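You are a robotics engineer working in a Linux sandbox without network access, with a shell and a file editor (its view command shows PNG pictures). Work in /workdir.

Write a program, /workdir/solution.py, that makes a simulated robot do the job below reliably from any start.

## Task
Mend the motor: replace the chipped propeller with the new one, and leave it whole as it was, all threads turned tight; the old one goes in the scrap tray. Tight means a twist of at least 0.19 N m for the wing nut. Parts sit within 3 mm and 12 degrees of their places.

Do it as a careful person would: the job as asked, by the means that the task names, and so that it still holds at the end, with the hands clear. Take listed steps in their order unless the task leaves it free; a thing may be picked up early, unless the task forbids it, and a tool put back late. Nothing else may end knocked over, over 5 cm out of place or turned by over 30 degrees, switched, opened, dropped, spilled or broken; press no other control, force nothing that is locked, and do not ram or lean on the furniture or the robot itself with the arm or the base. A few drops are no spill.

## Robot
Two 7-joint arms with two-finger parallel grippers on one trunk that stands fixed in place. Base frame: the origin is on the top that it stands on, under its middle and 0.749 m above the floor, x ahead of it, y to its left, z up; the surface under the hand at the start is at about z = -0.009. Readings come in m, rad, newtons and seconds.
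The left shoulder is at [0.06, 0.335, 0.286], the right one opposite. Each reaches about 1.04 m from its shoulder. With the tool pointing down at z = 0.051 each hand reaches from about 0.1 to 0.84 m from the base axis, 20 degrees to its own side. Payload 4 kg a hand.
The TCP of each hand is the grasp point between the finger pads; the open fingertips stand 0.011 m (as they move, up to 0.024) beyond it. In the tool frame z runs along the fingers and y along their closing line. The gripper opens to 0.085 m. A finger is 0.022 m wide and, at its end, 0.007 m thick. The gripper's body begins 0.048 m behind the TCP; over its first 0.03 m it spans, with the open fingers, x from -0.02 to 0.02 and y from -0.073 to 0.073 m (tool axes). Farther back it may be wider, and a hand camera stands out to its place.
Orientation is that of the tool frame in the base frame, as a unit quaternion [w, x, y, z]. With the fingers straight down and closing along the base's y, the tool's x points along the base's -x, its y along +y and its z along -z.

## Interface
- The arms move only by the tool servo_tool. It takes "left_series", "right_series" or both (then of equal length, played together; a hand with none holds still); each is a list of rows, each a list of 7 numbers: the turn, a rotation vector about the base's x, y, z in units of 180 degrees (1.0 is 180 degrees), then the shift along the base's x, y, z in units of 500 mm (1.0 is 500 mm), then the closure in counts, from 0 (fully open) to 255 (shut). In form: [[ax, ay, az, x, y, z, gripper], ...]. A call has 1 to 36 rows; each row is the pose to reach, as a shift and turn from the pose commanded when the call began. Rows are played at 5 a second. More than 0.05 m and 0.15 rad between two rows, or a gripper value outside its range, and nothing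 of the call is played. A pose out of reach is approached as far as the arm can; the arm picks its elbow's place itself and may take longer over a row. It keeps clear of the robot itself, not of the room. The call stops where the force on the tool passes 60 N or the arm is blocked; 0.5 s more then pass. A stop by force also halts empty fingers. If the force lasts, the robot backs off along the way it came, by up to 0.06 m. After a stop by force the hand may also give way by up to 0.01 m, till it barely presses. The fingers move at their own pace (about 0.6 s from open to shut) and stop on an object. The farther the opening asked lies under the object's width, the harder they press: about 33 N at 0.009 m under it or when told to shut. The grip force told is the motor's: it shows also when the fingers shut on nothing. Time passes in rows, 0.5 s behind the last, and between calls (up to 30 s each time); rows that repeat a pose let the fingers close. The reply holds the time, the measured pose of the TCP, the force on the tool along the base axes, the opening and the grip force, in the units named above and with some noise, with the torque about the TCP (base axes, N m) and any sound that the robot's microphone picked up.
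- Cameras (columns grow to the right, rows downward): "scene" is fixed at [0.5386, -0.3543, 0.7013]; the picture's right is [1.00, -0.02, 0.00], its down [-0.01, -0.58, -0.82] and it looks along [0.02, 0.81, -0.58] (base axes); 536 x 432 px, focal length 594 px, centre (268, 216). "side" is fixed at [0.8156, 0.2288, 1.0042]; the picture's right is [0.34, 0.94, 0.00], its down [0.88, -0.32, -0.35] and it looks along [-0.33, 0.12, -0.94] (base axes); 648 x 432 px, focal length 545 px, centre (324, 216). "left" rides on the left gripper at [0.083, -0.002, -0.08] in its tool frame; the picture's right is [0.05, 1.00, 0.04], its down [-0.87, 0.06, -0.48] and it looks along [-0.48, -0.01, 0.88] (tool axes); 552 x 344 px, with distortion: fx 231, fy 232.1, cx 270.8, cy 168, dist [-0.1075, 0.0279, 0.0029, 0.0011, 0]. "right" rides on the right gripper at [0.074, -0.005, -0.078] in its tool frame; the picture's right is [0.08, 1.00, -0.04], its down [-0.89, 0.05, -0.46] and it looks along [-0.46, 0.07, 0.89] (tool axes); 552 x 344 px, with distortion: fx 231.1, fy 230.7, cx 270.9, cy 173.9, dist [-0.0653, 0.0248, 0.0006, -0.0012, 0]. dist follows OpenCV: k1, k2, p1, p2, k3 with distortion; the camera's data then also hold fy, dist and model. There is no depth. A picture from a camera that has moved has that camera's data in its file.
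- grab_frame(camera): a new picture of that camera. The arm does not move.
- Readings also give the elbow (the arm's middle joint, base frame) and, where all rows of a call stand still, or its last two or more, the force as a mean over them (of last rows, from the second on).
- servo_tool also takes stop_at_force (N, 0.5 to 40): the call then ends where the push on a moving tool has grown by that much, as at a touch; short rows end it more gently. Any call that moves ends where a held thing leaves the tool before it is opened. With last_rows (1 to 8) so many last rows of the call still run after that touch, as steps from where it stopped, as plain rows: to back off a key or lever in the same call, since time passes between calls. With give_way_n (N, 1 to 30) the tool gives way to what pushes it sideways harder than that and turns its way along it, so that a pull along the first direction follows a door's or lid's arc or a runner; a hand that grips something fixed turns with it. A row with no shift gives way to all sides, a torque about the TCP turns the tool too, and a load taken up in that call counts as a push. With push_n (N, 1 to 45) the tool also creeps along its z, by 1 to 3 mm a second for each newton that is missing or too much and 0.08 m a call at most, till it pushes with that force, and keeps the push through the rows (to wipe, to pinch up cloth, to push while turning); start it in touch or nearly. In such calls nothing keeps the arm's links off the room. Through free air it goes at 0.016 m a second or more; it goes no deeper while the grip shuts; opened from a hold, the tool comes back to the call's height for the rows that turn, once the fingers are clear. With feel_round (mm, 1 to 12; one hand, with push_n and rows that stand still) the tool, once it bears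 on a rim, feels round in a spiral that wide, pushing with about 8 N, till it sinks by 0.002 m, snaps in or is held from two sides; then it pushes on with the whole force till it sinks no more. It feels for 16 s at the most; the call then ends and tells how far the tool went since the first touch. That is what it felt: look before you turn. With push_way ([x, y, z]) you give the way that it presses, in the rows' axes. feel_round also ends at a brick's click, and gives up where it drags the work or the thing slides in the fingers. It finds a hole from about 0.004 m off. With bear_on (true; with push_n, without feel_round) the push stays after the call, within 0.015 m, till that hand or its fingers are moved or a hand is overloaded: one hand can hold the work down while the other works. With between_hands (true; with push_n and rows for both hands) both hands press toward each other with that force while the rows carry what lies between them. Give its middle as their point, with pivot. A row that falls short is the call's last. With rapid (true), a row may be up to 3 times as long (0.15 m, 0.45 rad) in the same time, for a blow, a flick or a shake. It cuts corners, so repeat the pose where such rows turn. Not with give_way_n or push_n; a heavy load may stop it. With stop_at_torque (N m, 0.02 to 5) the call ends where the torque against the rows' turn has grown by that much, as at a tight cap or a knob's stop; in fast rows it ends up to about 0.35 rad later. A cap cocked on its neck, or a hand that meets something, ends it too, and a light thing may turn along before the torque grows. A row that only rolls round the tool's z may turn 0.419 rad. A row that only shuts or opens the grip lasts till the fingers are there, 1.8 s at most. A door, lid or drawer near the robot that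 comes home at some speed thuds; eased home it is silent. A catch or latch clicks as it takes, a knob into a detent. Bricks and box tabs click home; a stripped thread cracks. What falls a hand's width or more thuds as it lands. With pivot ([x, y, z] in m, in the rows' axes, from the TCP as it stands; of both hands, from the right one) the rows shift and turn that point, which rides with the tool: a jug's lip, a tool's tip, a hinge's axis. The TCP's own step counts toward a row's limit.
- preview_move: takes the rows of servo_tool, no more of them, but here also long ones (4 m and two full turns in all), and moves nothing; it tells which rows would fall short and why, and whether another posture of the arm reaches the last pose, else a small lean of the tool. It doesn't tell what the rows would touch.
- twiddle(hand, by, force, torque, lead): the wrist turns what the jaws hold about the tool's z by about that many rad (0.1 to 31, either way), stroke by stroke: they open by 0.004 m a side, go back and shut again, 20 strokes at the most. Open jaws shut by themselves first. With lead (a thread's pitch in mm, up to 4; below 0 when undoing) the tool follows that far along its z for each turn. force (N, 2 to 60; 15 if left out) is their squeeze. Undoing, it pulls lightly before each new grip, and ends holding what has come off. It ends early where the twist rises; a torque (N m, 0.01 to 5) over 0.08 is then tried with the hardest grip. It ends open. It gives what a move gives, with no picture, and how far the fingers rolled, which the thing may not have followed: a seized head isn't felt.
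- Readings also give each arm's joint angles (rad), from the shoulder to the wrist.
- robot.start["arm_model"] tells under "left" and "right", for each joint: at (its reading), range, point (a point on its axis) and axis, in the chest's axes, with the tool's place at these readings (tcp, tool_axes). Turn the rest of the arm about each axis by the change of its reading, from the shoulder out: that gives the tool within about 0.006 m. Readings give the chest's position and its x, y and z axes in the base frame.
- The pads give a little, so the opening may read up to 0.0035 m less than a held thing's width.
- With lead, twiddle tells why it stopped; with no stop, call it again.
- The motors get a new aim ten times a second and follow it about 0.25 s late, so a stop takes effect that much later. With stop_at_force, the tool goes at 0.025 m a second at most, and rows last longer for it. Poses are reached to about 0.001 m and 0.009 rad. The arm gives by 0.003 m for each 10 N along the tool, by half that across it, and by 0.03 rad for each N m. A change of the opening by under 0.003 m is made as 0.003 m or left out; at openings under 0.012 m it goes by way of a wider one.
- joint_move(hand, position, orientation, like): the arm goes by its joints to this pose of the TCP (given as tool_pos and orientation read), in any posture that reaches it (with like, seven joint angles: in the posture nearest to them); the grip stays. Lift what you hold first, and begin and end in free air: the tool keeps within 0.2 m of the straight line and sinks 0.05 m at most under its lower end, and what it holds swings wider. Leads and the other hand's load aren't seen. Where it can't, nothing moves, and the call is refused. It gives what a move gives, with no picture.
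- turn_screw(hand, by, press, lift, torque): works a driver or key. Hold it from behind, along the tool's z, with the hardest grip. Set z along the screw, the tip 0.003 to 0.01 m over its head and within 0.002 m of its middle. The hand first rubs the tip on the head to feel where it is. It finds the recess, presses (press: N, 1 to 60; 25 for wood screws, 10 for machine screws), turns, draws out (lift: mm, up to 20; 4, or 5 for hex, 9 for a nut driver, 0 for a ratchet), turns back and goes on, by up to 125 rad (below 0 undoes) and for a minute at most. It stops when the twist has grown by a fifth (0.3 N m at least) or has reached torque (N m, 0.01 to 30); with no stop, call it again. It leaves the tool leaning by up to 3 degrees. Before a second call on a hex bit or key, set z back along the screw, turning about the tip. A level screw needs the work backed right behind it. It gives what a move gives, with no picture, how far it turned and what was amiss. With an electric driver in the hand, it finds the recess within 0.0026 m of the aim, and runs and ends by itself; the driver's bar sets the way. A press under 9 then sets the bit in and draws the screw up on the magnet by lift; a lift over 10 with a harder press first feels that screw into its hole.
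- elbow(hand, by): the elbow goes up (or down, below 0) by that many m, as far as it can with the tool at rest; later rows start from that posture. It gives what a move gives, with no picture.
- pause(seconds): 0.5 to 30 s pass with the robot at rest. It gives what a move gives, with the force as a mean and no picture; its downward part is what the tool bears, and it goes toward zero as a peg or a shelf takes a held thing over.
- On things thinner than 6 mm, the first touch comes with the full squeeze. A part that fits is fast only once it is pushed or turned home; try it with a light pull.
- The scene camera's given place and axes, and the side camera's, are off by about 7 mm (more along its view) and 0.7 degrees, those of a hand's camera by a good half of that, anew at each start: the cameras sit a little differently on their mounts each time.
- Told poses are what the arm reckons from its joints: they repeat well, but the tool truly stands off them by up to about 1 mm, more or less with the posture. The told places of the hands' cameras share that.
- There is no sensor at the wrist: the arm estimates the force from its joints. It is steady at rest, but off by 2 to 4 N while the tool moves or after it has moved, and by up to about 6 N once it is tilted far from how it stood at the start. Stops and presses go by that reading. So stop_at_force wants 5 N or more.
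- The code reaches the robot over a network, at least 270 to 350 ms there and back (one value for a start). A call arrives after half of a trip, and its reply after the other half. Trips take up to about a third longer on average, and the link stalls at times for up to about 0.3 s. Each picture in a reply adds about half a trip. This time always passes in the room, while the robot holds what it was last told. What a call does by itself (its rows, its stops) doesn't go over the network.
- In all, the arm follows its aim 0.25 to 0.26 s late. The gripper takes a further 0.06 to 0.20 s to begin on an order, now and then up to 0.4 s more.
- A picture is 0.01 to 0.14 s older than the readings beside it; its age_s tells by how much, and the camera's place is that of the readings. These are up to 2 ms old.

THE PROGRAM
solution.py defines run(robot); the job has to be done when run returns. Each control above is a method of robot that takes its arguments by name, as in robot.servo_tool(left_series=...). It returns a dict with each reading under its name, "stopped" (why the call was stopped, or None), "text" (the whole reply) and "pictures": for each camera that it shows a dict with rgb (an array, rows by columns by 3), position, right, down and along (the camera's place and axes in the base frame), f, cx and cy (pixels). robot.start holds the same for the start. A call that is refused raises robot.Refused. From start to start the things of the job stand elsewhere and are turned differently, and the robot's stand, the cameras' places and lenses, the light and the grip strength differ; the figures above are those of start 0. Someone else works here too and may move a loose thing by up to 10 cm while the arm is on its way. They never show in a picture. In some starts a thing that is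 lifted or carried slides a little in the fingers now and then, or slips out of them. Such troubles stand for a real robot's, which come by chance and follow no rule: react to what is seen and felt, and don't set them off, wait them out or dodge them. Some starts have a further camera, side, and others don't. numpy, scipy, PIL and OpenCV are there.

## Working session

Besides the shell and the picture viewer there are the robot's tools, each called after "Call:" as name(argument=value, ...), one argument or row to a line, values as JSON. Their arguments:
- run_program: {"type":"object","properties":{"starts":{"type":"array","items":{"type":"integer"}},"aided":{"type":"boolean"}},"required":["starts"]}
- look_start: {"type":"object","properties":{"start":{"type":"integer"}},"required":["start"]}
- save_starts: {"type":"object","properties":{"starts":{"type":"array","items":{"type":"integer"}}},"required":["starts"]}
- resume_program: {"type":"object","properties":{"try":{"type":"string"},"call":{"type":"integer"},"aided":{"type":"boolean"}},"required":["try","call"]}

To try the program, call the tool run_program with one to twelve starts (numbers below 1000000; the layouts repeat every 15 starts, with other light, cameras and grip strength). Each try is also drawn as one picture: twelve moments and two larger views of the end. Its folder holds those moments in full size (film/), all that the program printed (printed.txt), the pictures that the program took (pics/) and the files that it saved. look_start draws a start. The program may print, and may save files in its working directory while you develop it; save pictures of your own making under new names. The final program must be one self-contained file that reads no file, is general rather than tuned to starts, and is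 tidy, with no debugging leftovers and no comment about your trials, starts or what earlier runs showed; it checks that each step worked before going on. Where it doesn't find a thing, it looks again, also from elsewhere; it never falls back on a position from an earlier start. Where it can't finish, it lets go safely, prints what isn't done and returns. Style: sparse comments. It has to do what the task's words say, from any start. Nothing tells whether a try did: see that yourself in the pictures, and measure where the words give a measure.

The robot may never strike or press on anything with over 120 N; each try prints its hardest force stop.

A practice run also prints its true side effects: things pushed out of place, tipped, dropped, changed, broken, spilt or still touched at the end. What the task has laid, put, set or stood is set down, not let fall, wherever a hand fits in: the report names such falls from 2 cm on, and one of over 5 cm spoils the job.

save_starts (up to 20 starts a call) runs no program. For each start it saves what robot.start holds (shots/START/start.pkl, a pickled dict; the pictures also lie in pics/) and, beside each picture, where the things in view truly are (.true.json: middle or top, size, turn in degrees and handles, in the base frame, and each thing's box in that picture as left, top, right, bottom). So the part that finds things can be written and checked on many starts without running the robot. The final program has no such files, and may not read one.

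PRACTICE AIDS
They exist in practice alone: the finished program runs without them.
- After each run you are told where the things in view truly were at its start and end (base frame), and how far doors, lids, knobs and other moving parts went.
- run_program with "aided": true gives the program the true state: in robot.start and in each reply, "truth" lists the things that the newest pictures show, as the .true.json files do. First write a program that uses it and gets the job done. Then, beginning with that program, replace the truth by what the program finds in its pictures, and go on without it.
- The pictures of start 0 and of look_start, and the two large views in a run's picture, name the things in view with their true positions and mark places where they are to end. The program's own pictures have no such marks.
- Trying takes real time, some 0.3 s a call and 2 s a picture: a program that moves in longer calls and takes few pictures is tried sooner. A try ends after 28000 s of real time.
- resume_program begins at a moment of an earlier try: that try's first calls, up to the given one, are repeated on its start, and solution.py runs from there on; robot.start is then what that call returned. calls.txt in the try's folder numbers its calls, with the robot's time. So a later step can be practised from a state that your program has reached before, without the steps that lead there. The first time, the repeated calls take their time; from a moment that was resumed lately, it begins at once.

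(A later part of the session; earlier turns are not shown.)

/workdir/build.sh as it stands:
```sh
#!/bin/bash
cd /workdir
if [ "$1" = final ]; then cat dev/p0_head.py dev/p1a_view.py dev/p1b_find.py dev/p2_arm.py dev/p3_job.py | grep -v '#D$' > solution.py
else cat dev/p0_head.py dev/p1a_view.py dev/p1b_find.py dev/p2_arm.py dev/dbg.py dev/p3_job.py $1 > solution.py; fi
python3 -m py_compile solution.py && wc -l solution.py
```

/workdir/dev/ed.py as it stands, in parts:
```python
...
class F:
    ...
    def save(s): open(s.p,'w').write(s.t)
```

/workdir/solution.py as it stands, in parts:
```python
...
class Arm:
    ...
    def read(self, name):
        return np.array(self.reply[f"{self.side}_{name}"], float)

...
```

```bash
cd /workdir && ./build.sh final && cmp solution.py dev/final_091.py; wc -l solution.py; grep -n "open(\|truth\|log(" solution.py | head; python -c "import ast;ast.parse(open('solution.py').read())"
```

```text
1464 solution.py
1464 solution.py
143:    return np.log((rgb[..., 0] + 12) / (np.maximum(rgb[..., 1], 0.8 * rgb[..., 2]) + 12))
147:    return np.log((rgb[..., 1] + 12) / (rgb[..., 2] + 12))
481:    logs = np.log(cv2.GaussianBlur(image, (0, 0), 0.8) + 12)
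```

Call:
run_program(
  starts=[1024,1025,1026,1027,1028,1029,1030,1031,1032,1033,1034,1035],
)

```text
start 1024: the program ran to its end; ended at 576 s after 285 calls; force stops 0; side effects: none; picture: runs/094_start1024/film.png
truly, at the start (base frame, m): new propeller middle [0.478, 0.155, 0.01], turned -42.0 degrees; zinc anode washer middle [0.531, 0.378, 0.101], turned 43.0 degrees; wing nut middle [0.531, 0.378, 0.117], turned -139.0 degrees; chipped propeller middle [0.531, 0.378, 0.08], turned 43.0 degrees; scrap tray top [0.667, 0.496, -0.004], turned 50.0 degrees; leaflet middle [0.368, 0.677, 0.126], turned 45.0 degrees; scrap tray middle [0.667, 0.496, 0.004], turned 50.0 degrees
truly, at the end (base frame, m): new propeller middle [0.532, 0.378, 0.08], turned 44.0 degrees; zinc anode washer middle [0.532, 0.378, 0.101], turned 72.0 degrees; wing nut middle [0.531, 0.378, 0.117], turned -137.0 degrees; chipped propeller middle [0.666, 0.496, 0.014], turned -40.0 degrees; scrap tray top [0.667, 0.496, -0.004], turned 50.0 degrees; scrap tray middle [0.667, 0.496, 0.004], turned 50.0 degrees; leaflet middle [0.368, 0.677, 0.126], turned 45.0 degrees
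The wing nut stands against a twist of 0.65 N m.
The propeller is replaced and the wing nut is tight.

start 1025: the program ran to its end; ended at 977 s after 462 calls; force stops 0; side effects: none; picture: runs/094_start1025/film.png
truly, at the start (base frame, m): new propeller middle [0.423, 0.225, 0.012], turned -171.0 degrees; zinc anode washer middle [0.467, 0.446, 0.104], turned 52.0 degrees; wing nut middle [0.467, 0.446, 0.119], turned 52.0 degrees; chipped propeller middle [0.467, 0.446, 0.082], turned 52.0 degrees; scrap tray top [0.595, 0.594, -0.001], turned 60.0 degrees; leaflet middle [0.231, 0.627, 0.128], turned 38.0 degrees; scrap tray middle [0.595, 0.594, 0.006], turned 60.0 degrees
truly, at the end (base frame, m): new propeller middle [0.468, 0.446, 0.082], turned -128.0 degrees; zinc anode washer middle [0.467, 0.446, 0.104], turned 39.0 degrees; wing nut middle [0.467, 0.446, 0.119], turned 50.0 degrees; chipped propeller middle [0.595, 0.593, 0.016], turned -30.0 degrees; scrap tray top [0.595, 0.594, -0.001], turned 60.0 degrees; scrap tray middle [0.595, 0.594, 0.006], turned 60.0 degrees; leaflet middle [0.231, 0.627, 0.128], turned 38.0 degrees
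The wing nut is not where it should be; looking for it.
The wing nut is not where it should be; looking for it.
The wing nut is not where it should be; looking for it.
The wing nut is not where it should be; looking for it.
The wing nut stands against a twist of 0.63 N m.
The propeller is replaced and the wing nut is tight.

start 1026: the program ran to its end; ended at 574 s after 270 calls; force stops 0; side effects: none; picture: runs/094_start1026/film.png
truly, at the start (base frame, m): new propeller middle [0.244, -0.323, 0.016], turned 113.0 degrees; zinc anode washer middle [0.209, -0.601, 0.108], turned -88.0 degrees; wing nut middle [0.209, -0.601, 0.126], turned -119.0 degrees; chipped propeller middle [0.209, -0.601, 0.086], turned -88.0 degrees; scrap tray top [0.214, -0.81, 0.002], turned -96.0 degrees; yellow plug middle [0.396, -0.124, 0.007], turned -134.0 degrees; scrap tray middle [0.214, -0.81, 0.01], turned -96.0 degrees
truly, at the end (base frame, m): new propeller middle [0.208, -0.601, 0.086], turned 92.0 degrees; zinc anode washer middle [0.208, -0.601, 0.108], turned -79.0 degrees; wing nut middle [0.209, -0.601, 0.123], turned -90.0 degrees; chipped propeller middle [0.217, -0.811, 0.02], turned -6.0 degrees; scrap tray top [0.214, -0.81, 0.002], turned -96.0 degrees; scrap tray middle [0.214, -0.81, 0.01], turned -96.0 degrees; leaflet middle [0.487, -0.519, 0.132], turned -95.0 degrees
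The new propeller is not where it should be; looking for it.
The wing nut stands against a twist of 0.57 N m.
The propeller is replaced and the wing nut is tight.

start 1027: the program ran to its end; ended at 612 s after 304 calls; force stops 0; side effects: none; picture: runs/094_start1027/film.png
truly, at the start (base frame, m): new propeller middle [0.492, 0.188, 0.012], turned -152.0 degrees; zinc anode washer middle [0.468, 0.384, 0.104], turned 47.0 degrees; wing nut middle [0.468, 0.384, 0.119], turned 47.0 degrees; chipped propeller middle [0.468, 0.384, 0.082], turned 47.0 degrees; scrap tray top [0.585, 0.554, -0.001], turned 60.0 degrees; leaflet middle [0.315, 0.633, 0.128], turned 57.0 degrees; scrap tray middle [0.585, 0.554, 0.006], turned 60.0 degrees
truly, at the end (base frame, m): new propeller middle [0.467, 0.384, 0.082], turned -133.0 degrees; zinc anode washer middle [0.468, 0.384, 0.104], turned 40.0 degrees; wing nut middle [0.468, 0.384, 0.119], turned -134.0 degrees; chipped propeller middle [0.585, 0.552, 0.016], turned -30.0 degrees; scrap tray top [0.585, 0.554, -0.001], turned 60.0 degrees; scrap tray middle [0.585, 0.554, 0.006], turned 60.0 degrees; leaflet middle [0.315, 0.633, 0.128], turned 57.0 degrees
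The wing nut stands against a twist of 0.84 N m.
The propeller is replaced and the wing nut is tight.

start 1028: the program ran to its end; ended at 560 s after 267 calls; force stops 0; side effects: none; picture: runs/094_start1028/film.png
truly, at the start (base frame, m): new propeller middle [0.339, 0.211, 0.009], turned 15.0 degrees; zinc anode washer middle [0.499, 0.415, 0.1], turned 48.0 degrees; wing nut middle [0.499, 0.415, 0.118], turned -72.0 degrees; chipped propeller middle [0.499, 0.415, 0.079], turned 48.0 degrees; scrap tray top [0.607, 0.558, -0.005], turned 53.0 degrees; leaflet middle [0.21, 0.585, 0.124], turned 54.0 degrees
truly, at the end (base frame, m): new propeller middle [0.499, 0.415, 0.079], turned 48.0 degrees; zinc anode washer middle [0.499, 0.416, 0.1], turned 29.0 degrees; wing nut middle [0.499, 0.415, 0.115], turned -133.0 degrees; chipped propeller middle [0.607, 0.557, 0.013], turned -37.0 degrees; scrap tray top [0.607, 0.558, -0.005], turned 53.0 degrees; scrap tray middle [0.607, 0.558, 0.003], turned 53.0 degrees
The wing nut stands against a twist of 0.70 N m.
The propeller is replaced and the wing nut is tight.

start 1029: the program ran to its end; ended at 572 s after 266 calls; force stops 0; side effects: none; picture: runs/094_start1029/film.png
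truly, at the start (base frame, m): new propeller middle [0.247, 0.198, 0.012], turned 92.0 degrees; zinc anode washer middle [0.437, 0.33, 0.104], turned 47.0 degrees; wing nut middle [0.437, 0.33, 0.121], turned 86.0 degrees; chipped propeller middle [0.437, 0.33, 0.082], turned 47.0 degrees; scrap tray top [0.554, 0.49, -0.001], turned 31.0 degrees; leaflet middle [0.228, 0.601, 0.128], turned 30.0 degrees; scrap tray middle [0.554, 0.49, 0.006], turned 31.0 degrees
truly, at the end (base frame, m): new propeller middle [0.438, 0.33, 0.082], turned -133.0 degrees; zinc anode washer middle [0.438, 0.33, 0.104], turned 31.0 degrees; wing nut middle [0.437, 0.33, 0.119], turned -135.0 degrees; chipped propeller middle [0.554, 0.488, 0.016], turned 121.0 degrees; scrap tray top [0.554, 0.49, -0.001], turned 31.0 degrees; scrap tray middle [0.554, 0.49, 0.006], turned 31.0 degrees; leaflet middle [0.228, 0.601, 0.128], turned 30.0 degrees
The wing nut stands against a twist of 0.76 N m.
The propeller is replaced and the wing nut is tight.

start 1030: the program ran to its end; ended at 588 s after 291 calls; force stops 0; side effects: none; picture: runs/094_start1030/film.png
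truly, at the start (base frame, m): new propeller middle [0.252, 0.343, 0.007], turned -7.0 degrees; zinc anode washer middle [0.484, 0.414, 0.099], turned 49.0 degrees; wing nut middle [0.484, 0.414, 0.114], turned 49.0 degrees; chipped propeller middle [0.484, 0.414, 0.077], turned 49.0 degrees; scrap tray top [0.604, 0.547, -0.006], turned 43.0 degrees; leaflet middle [0.36, 0.69, 0.123], turned 52.0 degrees; scrap tray middle [0.604, 0.547, 0.001], turned 43.0 degrees
truly, at the end (base frame, m): new propeller middle [0.484, 0.414, 0.077], turned 49.0 degrees; zinc anode washer middle [0.484, 0.414, 0.099], turned 41.0 degrees; wing nut middle [0.484, 0.414, 0.114], turned -132.0 degrees; chipped propeller middle [0.604, 0.547, 0.011], turned -46.0 degrees; scrap tray top [0.604, 0.547, -0.006], turned 43.0 degrees; scrap tray middle [0.604, 0.547, 0.001], turned 43.0 degrees; leaflet middle [0.36, 0.69, 0.123], turned 52.0 degrees
The wing nut stands against a twist of 1.01 N m.
The propeller is replaced and the wing nut is tight.

start 1031: the program ran to its end; ended at 659 s after 281 calls; force stops 0; side effects: none; picture: runs/094_start1031/film.png
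truly, at the start (base frame, m): new propeller middle [0.158, -0.123, 0.015], turned 176.0 degrees; zinc anode washer middle [0.23, -0.372, 0.107], turned -84.0 degrees; wing nut middle [0.23, -0.372, 0.122], turned -84.0 degrees; chipped propeller middle [0.23, -0.372, 0.085], turned -84.0 degrees; scrap tray top [0.275, -0.565, 0.002], turned -93.0 degrees; leaflet middle [0.516, -0.246, 0.131], turned -80.0 degrees; yellow plug middle [0.367, 0.099, 0.006], turned -104.0 degrees; scrap tray middle [0.275, -0.565, 0.009], turned -93.0 degrees
truly, at the end (base frame, m): new propeller middle [0.23, -0.372, 0.085], turned 96.0 degrees; zinc anode washer middle [0.23, -0.372, 0.107], turned -100.0 degrees; wing nut middle [0.23, -0.372, 0.122], turned -85.0 degrees; chipped propeller middle [0.275, -0.564, 0.019], turned -3.0 degrees; scrap tray top [0.275, -0.565, 0.002], turned -93.0 degrees; scrap tray middle [0.275, -0.565, 0.009], turned -93.0 degrees
The wing nut stands against a twist of 0.54 N m.
The propeller is replaced and the wing nut is tight.

start 1032: the program ran to its end; ended at 534 s after 251 calls; force stops 0; side effects: none; picture: runs/094_start1032/film.png
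truly, at the start (base frame, m): new propeller middle [0.289, 0.248, 0.011], turned -62.0 degrees; zinc anode washer middle [0.429, 0.416, 0.103], turned 51.0 degrees; wing nut middle [0.429, 0.416, 0.12], turned -42.0 degrees; chipped propeller middle [0.429, 0.416, 0.081], turned 51.0 degrees; scrap tray top [0.548, 0.584, -0.003], turned 38.0 degrees; scrap tray middle [0.548, 0.584, 0.005], turned 38.0 degrees; leaflet middle [0.175, 0.644, 0.127], turned 49.0 degrees
truly, at the end (base frame, m): new propeller middle [0.429, 0.416, 0.081], turned 51.0 degrees; zinc anode washer middle [0.429, 0.416, 0.103], turned 51.0 degrees; wing nut middle [0.429, 0.416, 0.118], turned -130.0 degrees; chipped propeller middle [0.547, 0.584, 0.015], turned 128.0 degrees; scrap tray top [0.548, 0.584, -0.003], turned 38.0 degrees; scrap tray middle [0.548, 0.584, 0.005], turned 38.0 degrees; leaflet middle [0.175, 0.644, 0.127], turned 49.0 degrees
The wing nut stands against a twist of 0.70 N m.
The propeller is replaced and the wing nut is tight.

start 1033: the program ran to its end; ended at 739 s after 347 calls; force stops 0; side effects: none; picture: runs/094_start1033/film.png
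truly, at the start (base frame, m): new propeller middle [0.35, 0.271, 0.008], turned -32.0 degrees; zinc anode washer middle [0.512, 0.374, 0.1], turned 45.0 degrees; wing nut middle [0.512, 0.374, 0.115], turned 45.0 degrees; chipped propeller middle [0.512, 0.374, 0.078], turned 45.0 degrees; scrap tray top [0.64, 0.497, -0.005], turned 52.0 degrees; leaflet middle [0.309, 0.563, 0.124], turned 50.0 degrees; scrap tray middle [0.64, 0.497, 0.002], turned 52.0 degrees; yellow plug middle [0.091, 0.188, -0.001], turned 27.0 degrees
truly, at the end (base frame, m): new propeller middle [0.512, 0.375, 0.078], turned 45.0 degrees; zinc anode washer middle [0.512, 0.375, 0.1], turned 138.0 degrees; wing nut middle [0.512, 0.374, 0.115], turned -137.0 degrees; chipped propeller middle [0.64, 0.494, 0.012], turned -38.0 degrees; scrap tray top [0.64, 0.497, -0.005], turned 52.0 degrees; scrap tray middle [0.64, 0.497, 0.002], turned 52.0 degrees; leaflet middle [0.309, 0.563, 0.124], turned 50.0 degrees
The wing nut is not where it should be; looking for it.
The new propeller is not where it should be; looking for it.
The washer is not where it should be; looking for it.
The wing nut stands against a twist of 0.85 N m.
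The propeller is replaced and the wing nut is tight.

start 1034: the program ran to its end; ended at 666 s after 323 calls; force stops 0; side effects: none; picture: runs/094_start1034/film.png
truly, at the start (base frame, m): new propeller middle [0.305, 0.239, 0.01], turned 150.0 degrees; zinc anode washer middle [0.523, 0.398, 0.101], turned 44.0 degrees; wing nut middle [0.523, 0.398, 0.117], turned 44.0 degrees; chipped propeller middle [0.523, 0.398, 0.08], turned 44.0 degrees; scrap tray top [0.664, 0.549, -0.004], turned 52.0 degrees; leaflet middle [0.288, 0.587, 0.125], turned 35.0 degrees; scrap tray middle [0.664, 0.549, 0.004], turned 52.0 degrees
truly, at the end (base frame, m): new propeller middle [0.523, 0.398, 0.08], turned -136.0 degrees; zinc anode washer middle [0.523, 0.399, 0.101], turned 27.0 degrees; wing nut middle [0.523, 0.398, 0.117], turned -137.0 degrees; chipped propeller middle [0.664, 0.548, 0.014], turned -38.0 degrees; scrap tray top [0.664, 0.549, -0.004], turned 52.0 degrees; scrap tray middle [0.664, 0.549, 0.004], turned 52.0 degrees; leaflet middle [0.288, 0.587, 0.125], turned 35.0 degrees
The wing nut is not where it should be; looking for it.
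The wing nut is not where it should be; looking for it.
The wing nut stands against a twist of 0.76 N m.
The propeller is replaced and the wing nut is tight.

start 1035: the program ran to its end; ended at 346 s after 159 calls; force stops 0; side effects: none; picture: runs/094_start1035/film.png
truly, at the start (base frame, m): new propeller middle [0.381, 0.322, 0.008], turned -70.0 degrees; zinc anode washer middle [0.505, 0.412, 0.099], turned 46.0 degrees; wing nut middle [0.505, 0.412, 0.114], turned 46.0 degrees; chipped propeller middle [0.505, 0.412, 0.078], turned 46.0 degrees; scrap tray top [0.649, 0.559, -0.006], turned 54.0 degrees; leaflet middle [0.399, 0.677, 0.123], turned 47.0 degrees; yellow plug middle [0.092, 0.183, -0.002], turned 9.0 degrees
truly, at the end (base frame, m): new propeller middle [0.381, 0.322, 0.008], turned -70.0 degrees; zinc anode washer middle [0.616, 0.292, 0.003], turned -35.0 degrees; wing nut middle [0.544, 0.257, 0.001], turned 90.0 degrees; chipped propeller middle [0.505, 0.412, 0.078], turned 46.0 degrees; scrap tray top [0.649, 0.559, -0.006], turned 54.0 degrees
The washer is not where it should be; looking for it.
Stopped: the washer is nowhere in sight. Not done: take off the washer, scrap the chipped propeller, fit the new propeller, fit the washer, screw the wing nut tight, check the scrap tray.
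```

View /workdir/runs/094_start1035/film.png

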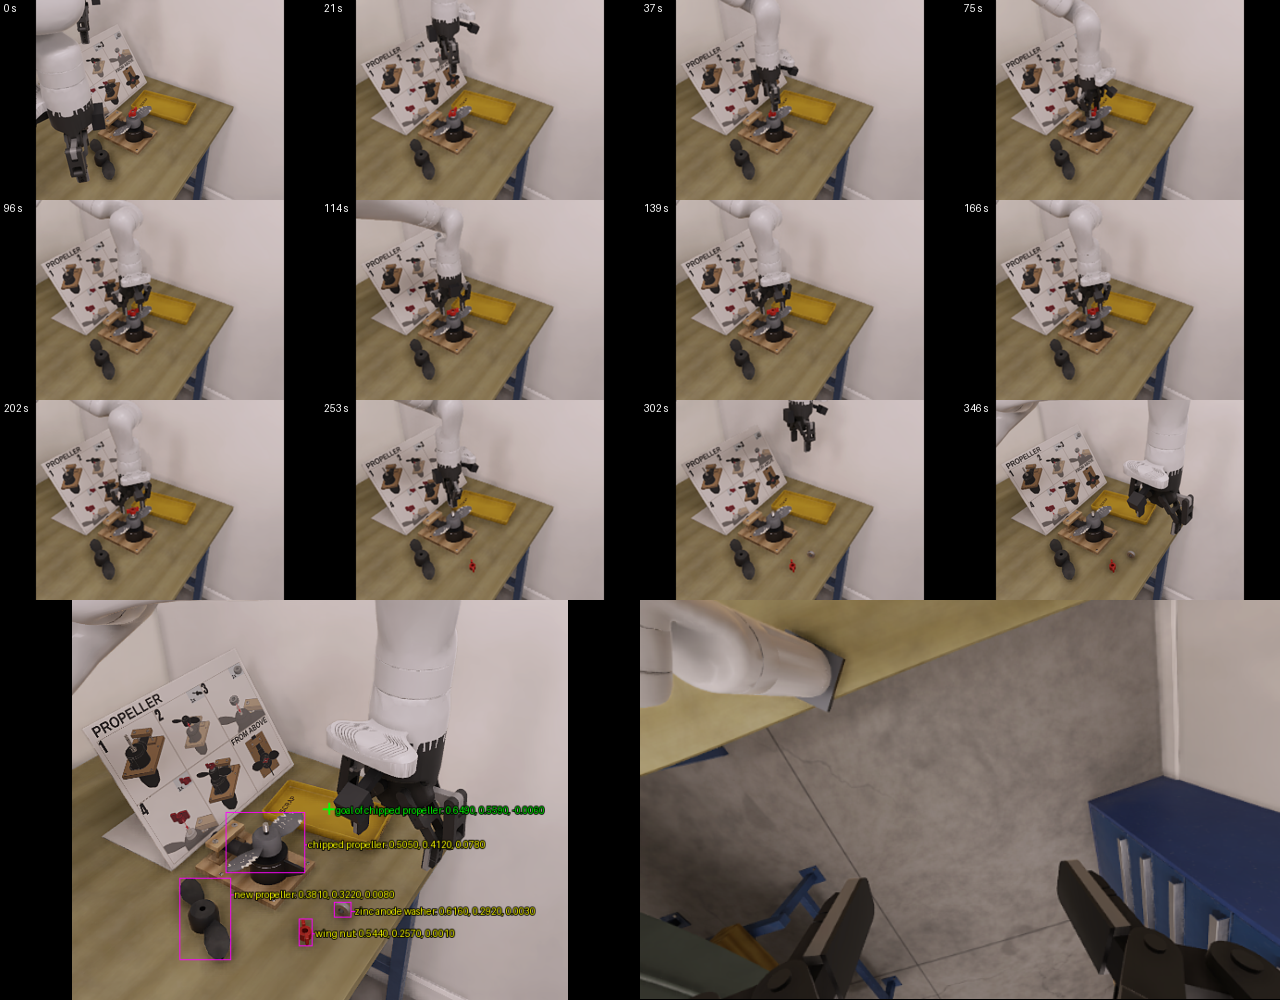

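```bash
cd /workdir && cut -c1-200 runs/094_start1035/calls.txt | sed -n 1,170p; ls runs/094_start1035/pics | head -150 | tr '\n' ' '
```

```text
1 2.0 s servo_tool
2 5.3 s joint_move
3 7.0 s servo_tool
4 8.7 s servo_tool
5 11.7 s joint_move
6 13.4 s servo_tool
7 15.7 s servo_tool
8 16.0 s grab_frame
9 21.0 s servo_tool
10 21.4 s grab_frame
11 26.1 s servo_tool
12 26.4 s grab_frame
13 29.3 s servo_tool
14 29.7 s grab_frame
15 31.8 s servo_tool
16 32.2 s grab_frame
17 36.5 s servo_tool
18 36.9 s grab_frame
19 41.0 s servo_tool
20 41.4 s grab_frame
21 43.6 s servo_tool
22 43.9 s grab_frame
23 46.7 s servo_tool
24 49.8 s servo_tool
25 51.5 s servo_tool
26 68.8 s servo_tool
27 71.6 s servo_tool
28 72.9 s servo_tool
29 74.6 s servo_tool
30 77.9 s servo_tool
31 79.1 s servo_tool
32 79.5 s grab_frame
33 83.0 s servo_tool
34 84.9 s servo_tool
35 88.0 s servo_tool
36 89.8 s servo_tool
37 90.2 s grab_frame
38 93.7 s servo_tool
39 95.7 s servo_tool
40 98.8 s servo_tool
41 100.8 s servo_tool
42 101.2 s grab_frame
43 104.7 s servo_tool
44 106.0 s servo_tool
45 107.3 s servo_tool
46 109.0 s servo_tool
47 112.1 s servo_tool
48 114.2 s servo_tool
49 114.5 s grab_frame
50 118.0 s servo_tool
51 119.9 s servo_tool
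52 123.0 s servo_tool
53 125.1 s servo_tool
54 125.4 s grab_frame
55 128.9 s servo_tool
56 130.9 s servo_tool
57 133.9 s servo_tool
58 135.6 s servo_tool
59 135.9 s grab_frame
60 139.4 s servo_tool
61 141.4 s servo_tool
62 144.4 s servo_tool
63 146.5 s servo_tool
64 146.8 s grab_frame
65 150.3 s servo_tool
66 151.6 s servo_tool
67 153.5 s servo_tool
68 156.7 s servo_tool
69 158.1 s servo_tool
70 159.1 s servo_tool
71 160.4 s servo_tool
72 160.8 s grab_frame
73 164.3 s servo_tool
74 166.2 s servo_tool
75 169.2 s servo_tool
76 170.7 s servo_tool
77 171.8 s servo_tool
78 173.0 s servo_tool
79 173.2 s grab_frame
80 176.8 s servo_tool
81 178.5 s servo_tool
82 181.6 s servo_tool
83 183.0 s servo_tool
84 184.0 s servo_tool
85 185.2 s servo_tool
86 185.6 s grab_frame
87 189.1 s servo_tool
88 190.8 s servo_tool
89 193.9 s servo_tool
90 195.3 s servo_tool
91 196.3 s servo_tool
92 197.8 s servo_tool
93 198.1 s grab_frame
94 201.6 s servo_tool
95 203.6 s servo_tool
96 206.7 s servo_tool
97 208.1 s servo_tool
98 209.1 s servo_tool
99 210.5 s servo_tool
100 210.8 s grab_frame
101 214.3 s servo_tool
102 216.1 s servo_tool
103 219.2 s servo_tool
104 220.6 s servo_tool
105 222.8 s servo_tool
106 226.8 s servo_tool
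107 227.1 s grab_frame
108 229.7 s servo_tool
109 230.0 s grab_frame
110 231.8 s servo_tool
111 235.8 s servo_tool
112 237.2 s servo_tool
113 239.8 s servo_tool
114 240.1 s grab_frame
115 243.1 s servo_tool
116 244.9 s servo_tool
117 246.1 s servo_tool
118 248.6 s servo_tool
119 250.1 s servo_tool
120 253.3 s servo_tool
121 256.3 s servo_tool
122 257.8 s servo_tool
123 259.3 s servo_tool
124 261.0 s servo_tool
125 263.4 s servo_tool
126 263.8 s grab_frame
127 268.5 s servo_tool
128 268.8 s grab_frame
129 273.9 s servo_tool
130 274.2 s grab_frame
131 277.7 s servo_tool
132 279.5 s servo_tool
133 279.9 s grab_frame
134 284.7 s servo_tool
135 285.0 s grab_frame
136 290.0 s servo_tool
137 290.3 s grab_frame
138 294.2 s servo_tool
139 296.8 s servo_tool
140 297.1 s grab_frame
141 302.1 s servo_tool
142 302.4 s grab_frame
143 307.2 s servo_tool
144 307.5 s grab_frame
145 311.2 s servo_tool
146 314.5 s servo_tool
147 314.8 s grab_frame
148 319.6 s servo_tool
149 319.9 s grab_frame
150 324.7 s servo_tool
151 325.0 s grab_frame
152 328.6 s servo_tool
153 331.8 s servo_tool
154 332.1 s grab_frame
155 336.9 s servo_tool
156 337.2 s grab_frame
157 342.0 s servo_tool
158 342.3 s grab_frame
159 345.4 s servo_tool
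000_left.json 000_left.png 000_right.json 000_right.png 000_scene.json 000_scene.png 000_side.json 000_side.png 010_left.json 010_left.png 013_left.json 013_left.png 016_left.json 016_left.png 018_left.json 018_left.png 021_left.json 021_left.png 023_left.json 023_left.png 026_left.json 026_left.png 029_left.json 029_left.png 042_left.json 042_left.png 049_left.json 049_left.png 056_left.json 056_left.png 065_left.json 065_left.png 071_left.json 071_left.png 077_left.json 077_left.png 083_left.json 083_left.png 093_left.json 093_left.png 101_left.json 101_left.png 109_left.json 109_left.png 117_left.json 117_left.png 125_left.json 125_left.png 134_left.json 134_left.png 136_left.json 136_left.png 142_left.json 142_left.png 155_left.json 155_left.png 158_left.json 158_left.png 160_left.json 160_left.png 163_left.json 163_left.png 166_left.json 166_left.png 168_left.json 168_left.png 171_left.json 171_left.png 174_left.json 174_left.png 176_left.json 176_left.png 179_left.json 179_left.png 182_left.json 182_left.png 184_left.json 184_left.png 187_left.json 187_left.png 190_left.json 190_left.png 192_left.json 192_left.png 
```

```bash
cd /workdir && python -c "
from PIL import Image, ImageDraw
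import glob
fs=sorted(glob.glob('runs/094_start1035/pics/1[4-9]*_left.png'))
print(fs)
W,H=552,344
im=Image.new('RGB',(W*3,H*4))
for i,f in enumerate(fs[:12]):
    a=Image.open(f); ImageDraw.Draw(a).text((5,5),f[-12:],fill=(255,255,0)); im.paste(a,((i%3)*W,(i//3)*H))
im.save('/tmp/m.png')
"; ls dev | head -80; cat build.sh
```

```text
['runs/094_start1035/pics/142_left.png', 'runs/094_start1035/pics/155_left.png', 'runs/094_start1035/pics/158_left.png', 'runs/094_start1035/pics/160_left.png', 'runs/094_start1035/pics/163_left.png', 'runs/094_start1035/pics/166_left.png', 'runs/094_start1035/pics/168_left.png', 'runs/094_start1035/pics/171_left.png', 'runs/094_start1035/pics/174_left.png', 'runs/094_start1035/pics/176_left.png', 'runs/094_start1035/pics/179_left.png', 'runs/094_start1035/pics/182_left.png', 'runs/094_start1035/pics/184_left.png', 'runs/094_start1035/pics/187_left.png', 'runs/094_start1035/pics/190_left.png', 'runs/094_start1035/pics/192_left.png']
_e.py
base.py
c1.py
cal.pkl
data.py
dbg.py
e1.py
e2.py
e3.py
e4.py
e5.py
e6.py
e7.py
ed.py
final_055.py
final_082.py
final_091.py
fitnut.py
fitprop.py
ik.py
lib0.py
p0_head.py
p1a_view.py
p1b_find.bak6
p1b_find.py
p2_arm.py
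p3_job.bak1
p3_job.bak2
p3_job.bak3
p3_job.bak4
p3_job.bak5
p3_job.bak6
p3_job.py
prop.pkl
t_a.py
t_b.py
t_cal.py
t_free.py
t_geo.py
t_grip.py
t_hand.py
t_lay.py
t_leg.py
t_lie.py
t_map.py
t_motor.py
t_part.py
t_peak.py
t_red.py
t_reg.py
t_side.py
t_side2.py
t_tray.py
t_tray2.py
t_wash.py
x1.py
x10.py
x11.py
x2.py
x3.py
x4.py
x5.py
x6.py
x7.py
x8.py
x9.py
#!/bin/bash
cd /workdir
if [ "$1" = final ]; then cat dev/p0_head.py dev/p1a_view.py dev/p1b_find.py dev/p2_arm.py dev/p3_job.py | grep -v '#D$' > solution.py
else cat dev/p0_head.py dev/p1a_view.py dev/p1b_find.py dev/p2_arm.py dev/dbg.py dev/p3_job.py $1 > solution.py; fi
python3 -m py_compile solution.py && wc -l solution.py
```

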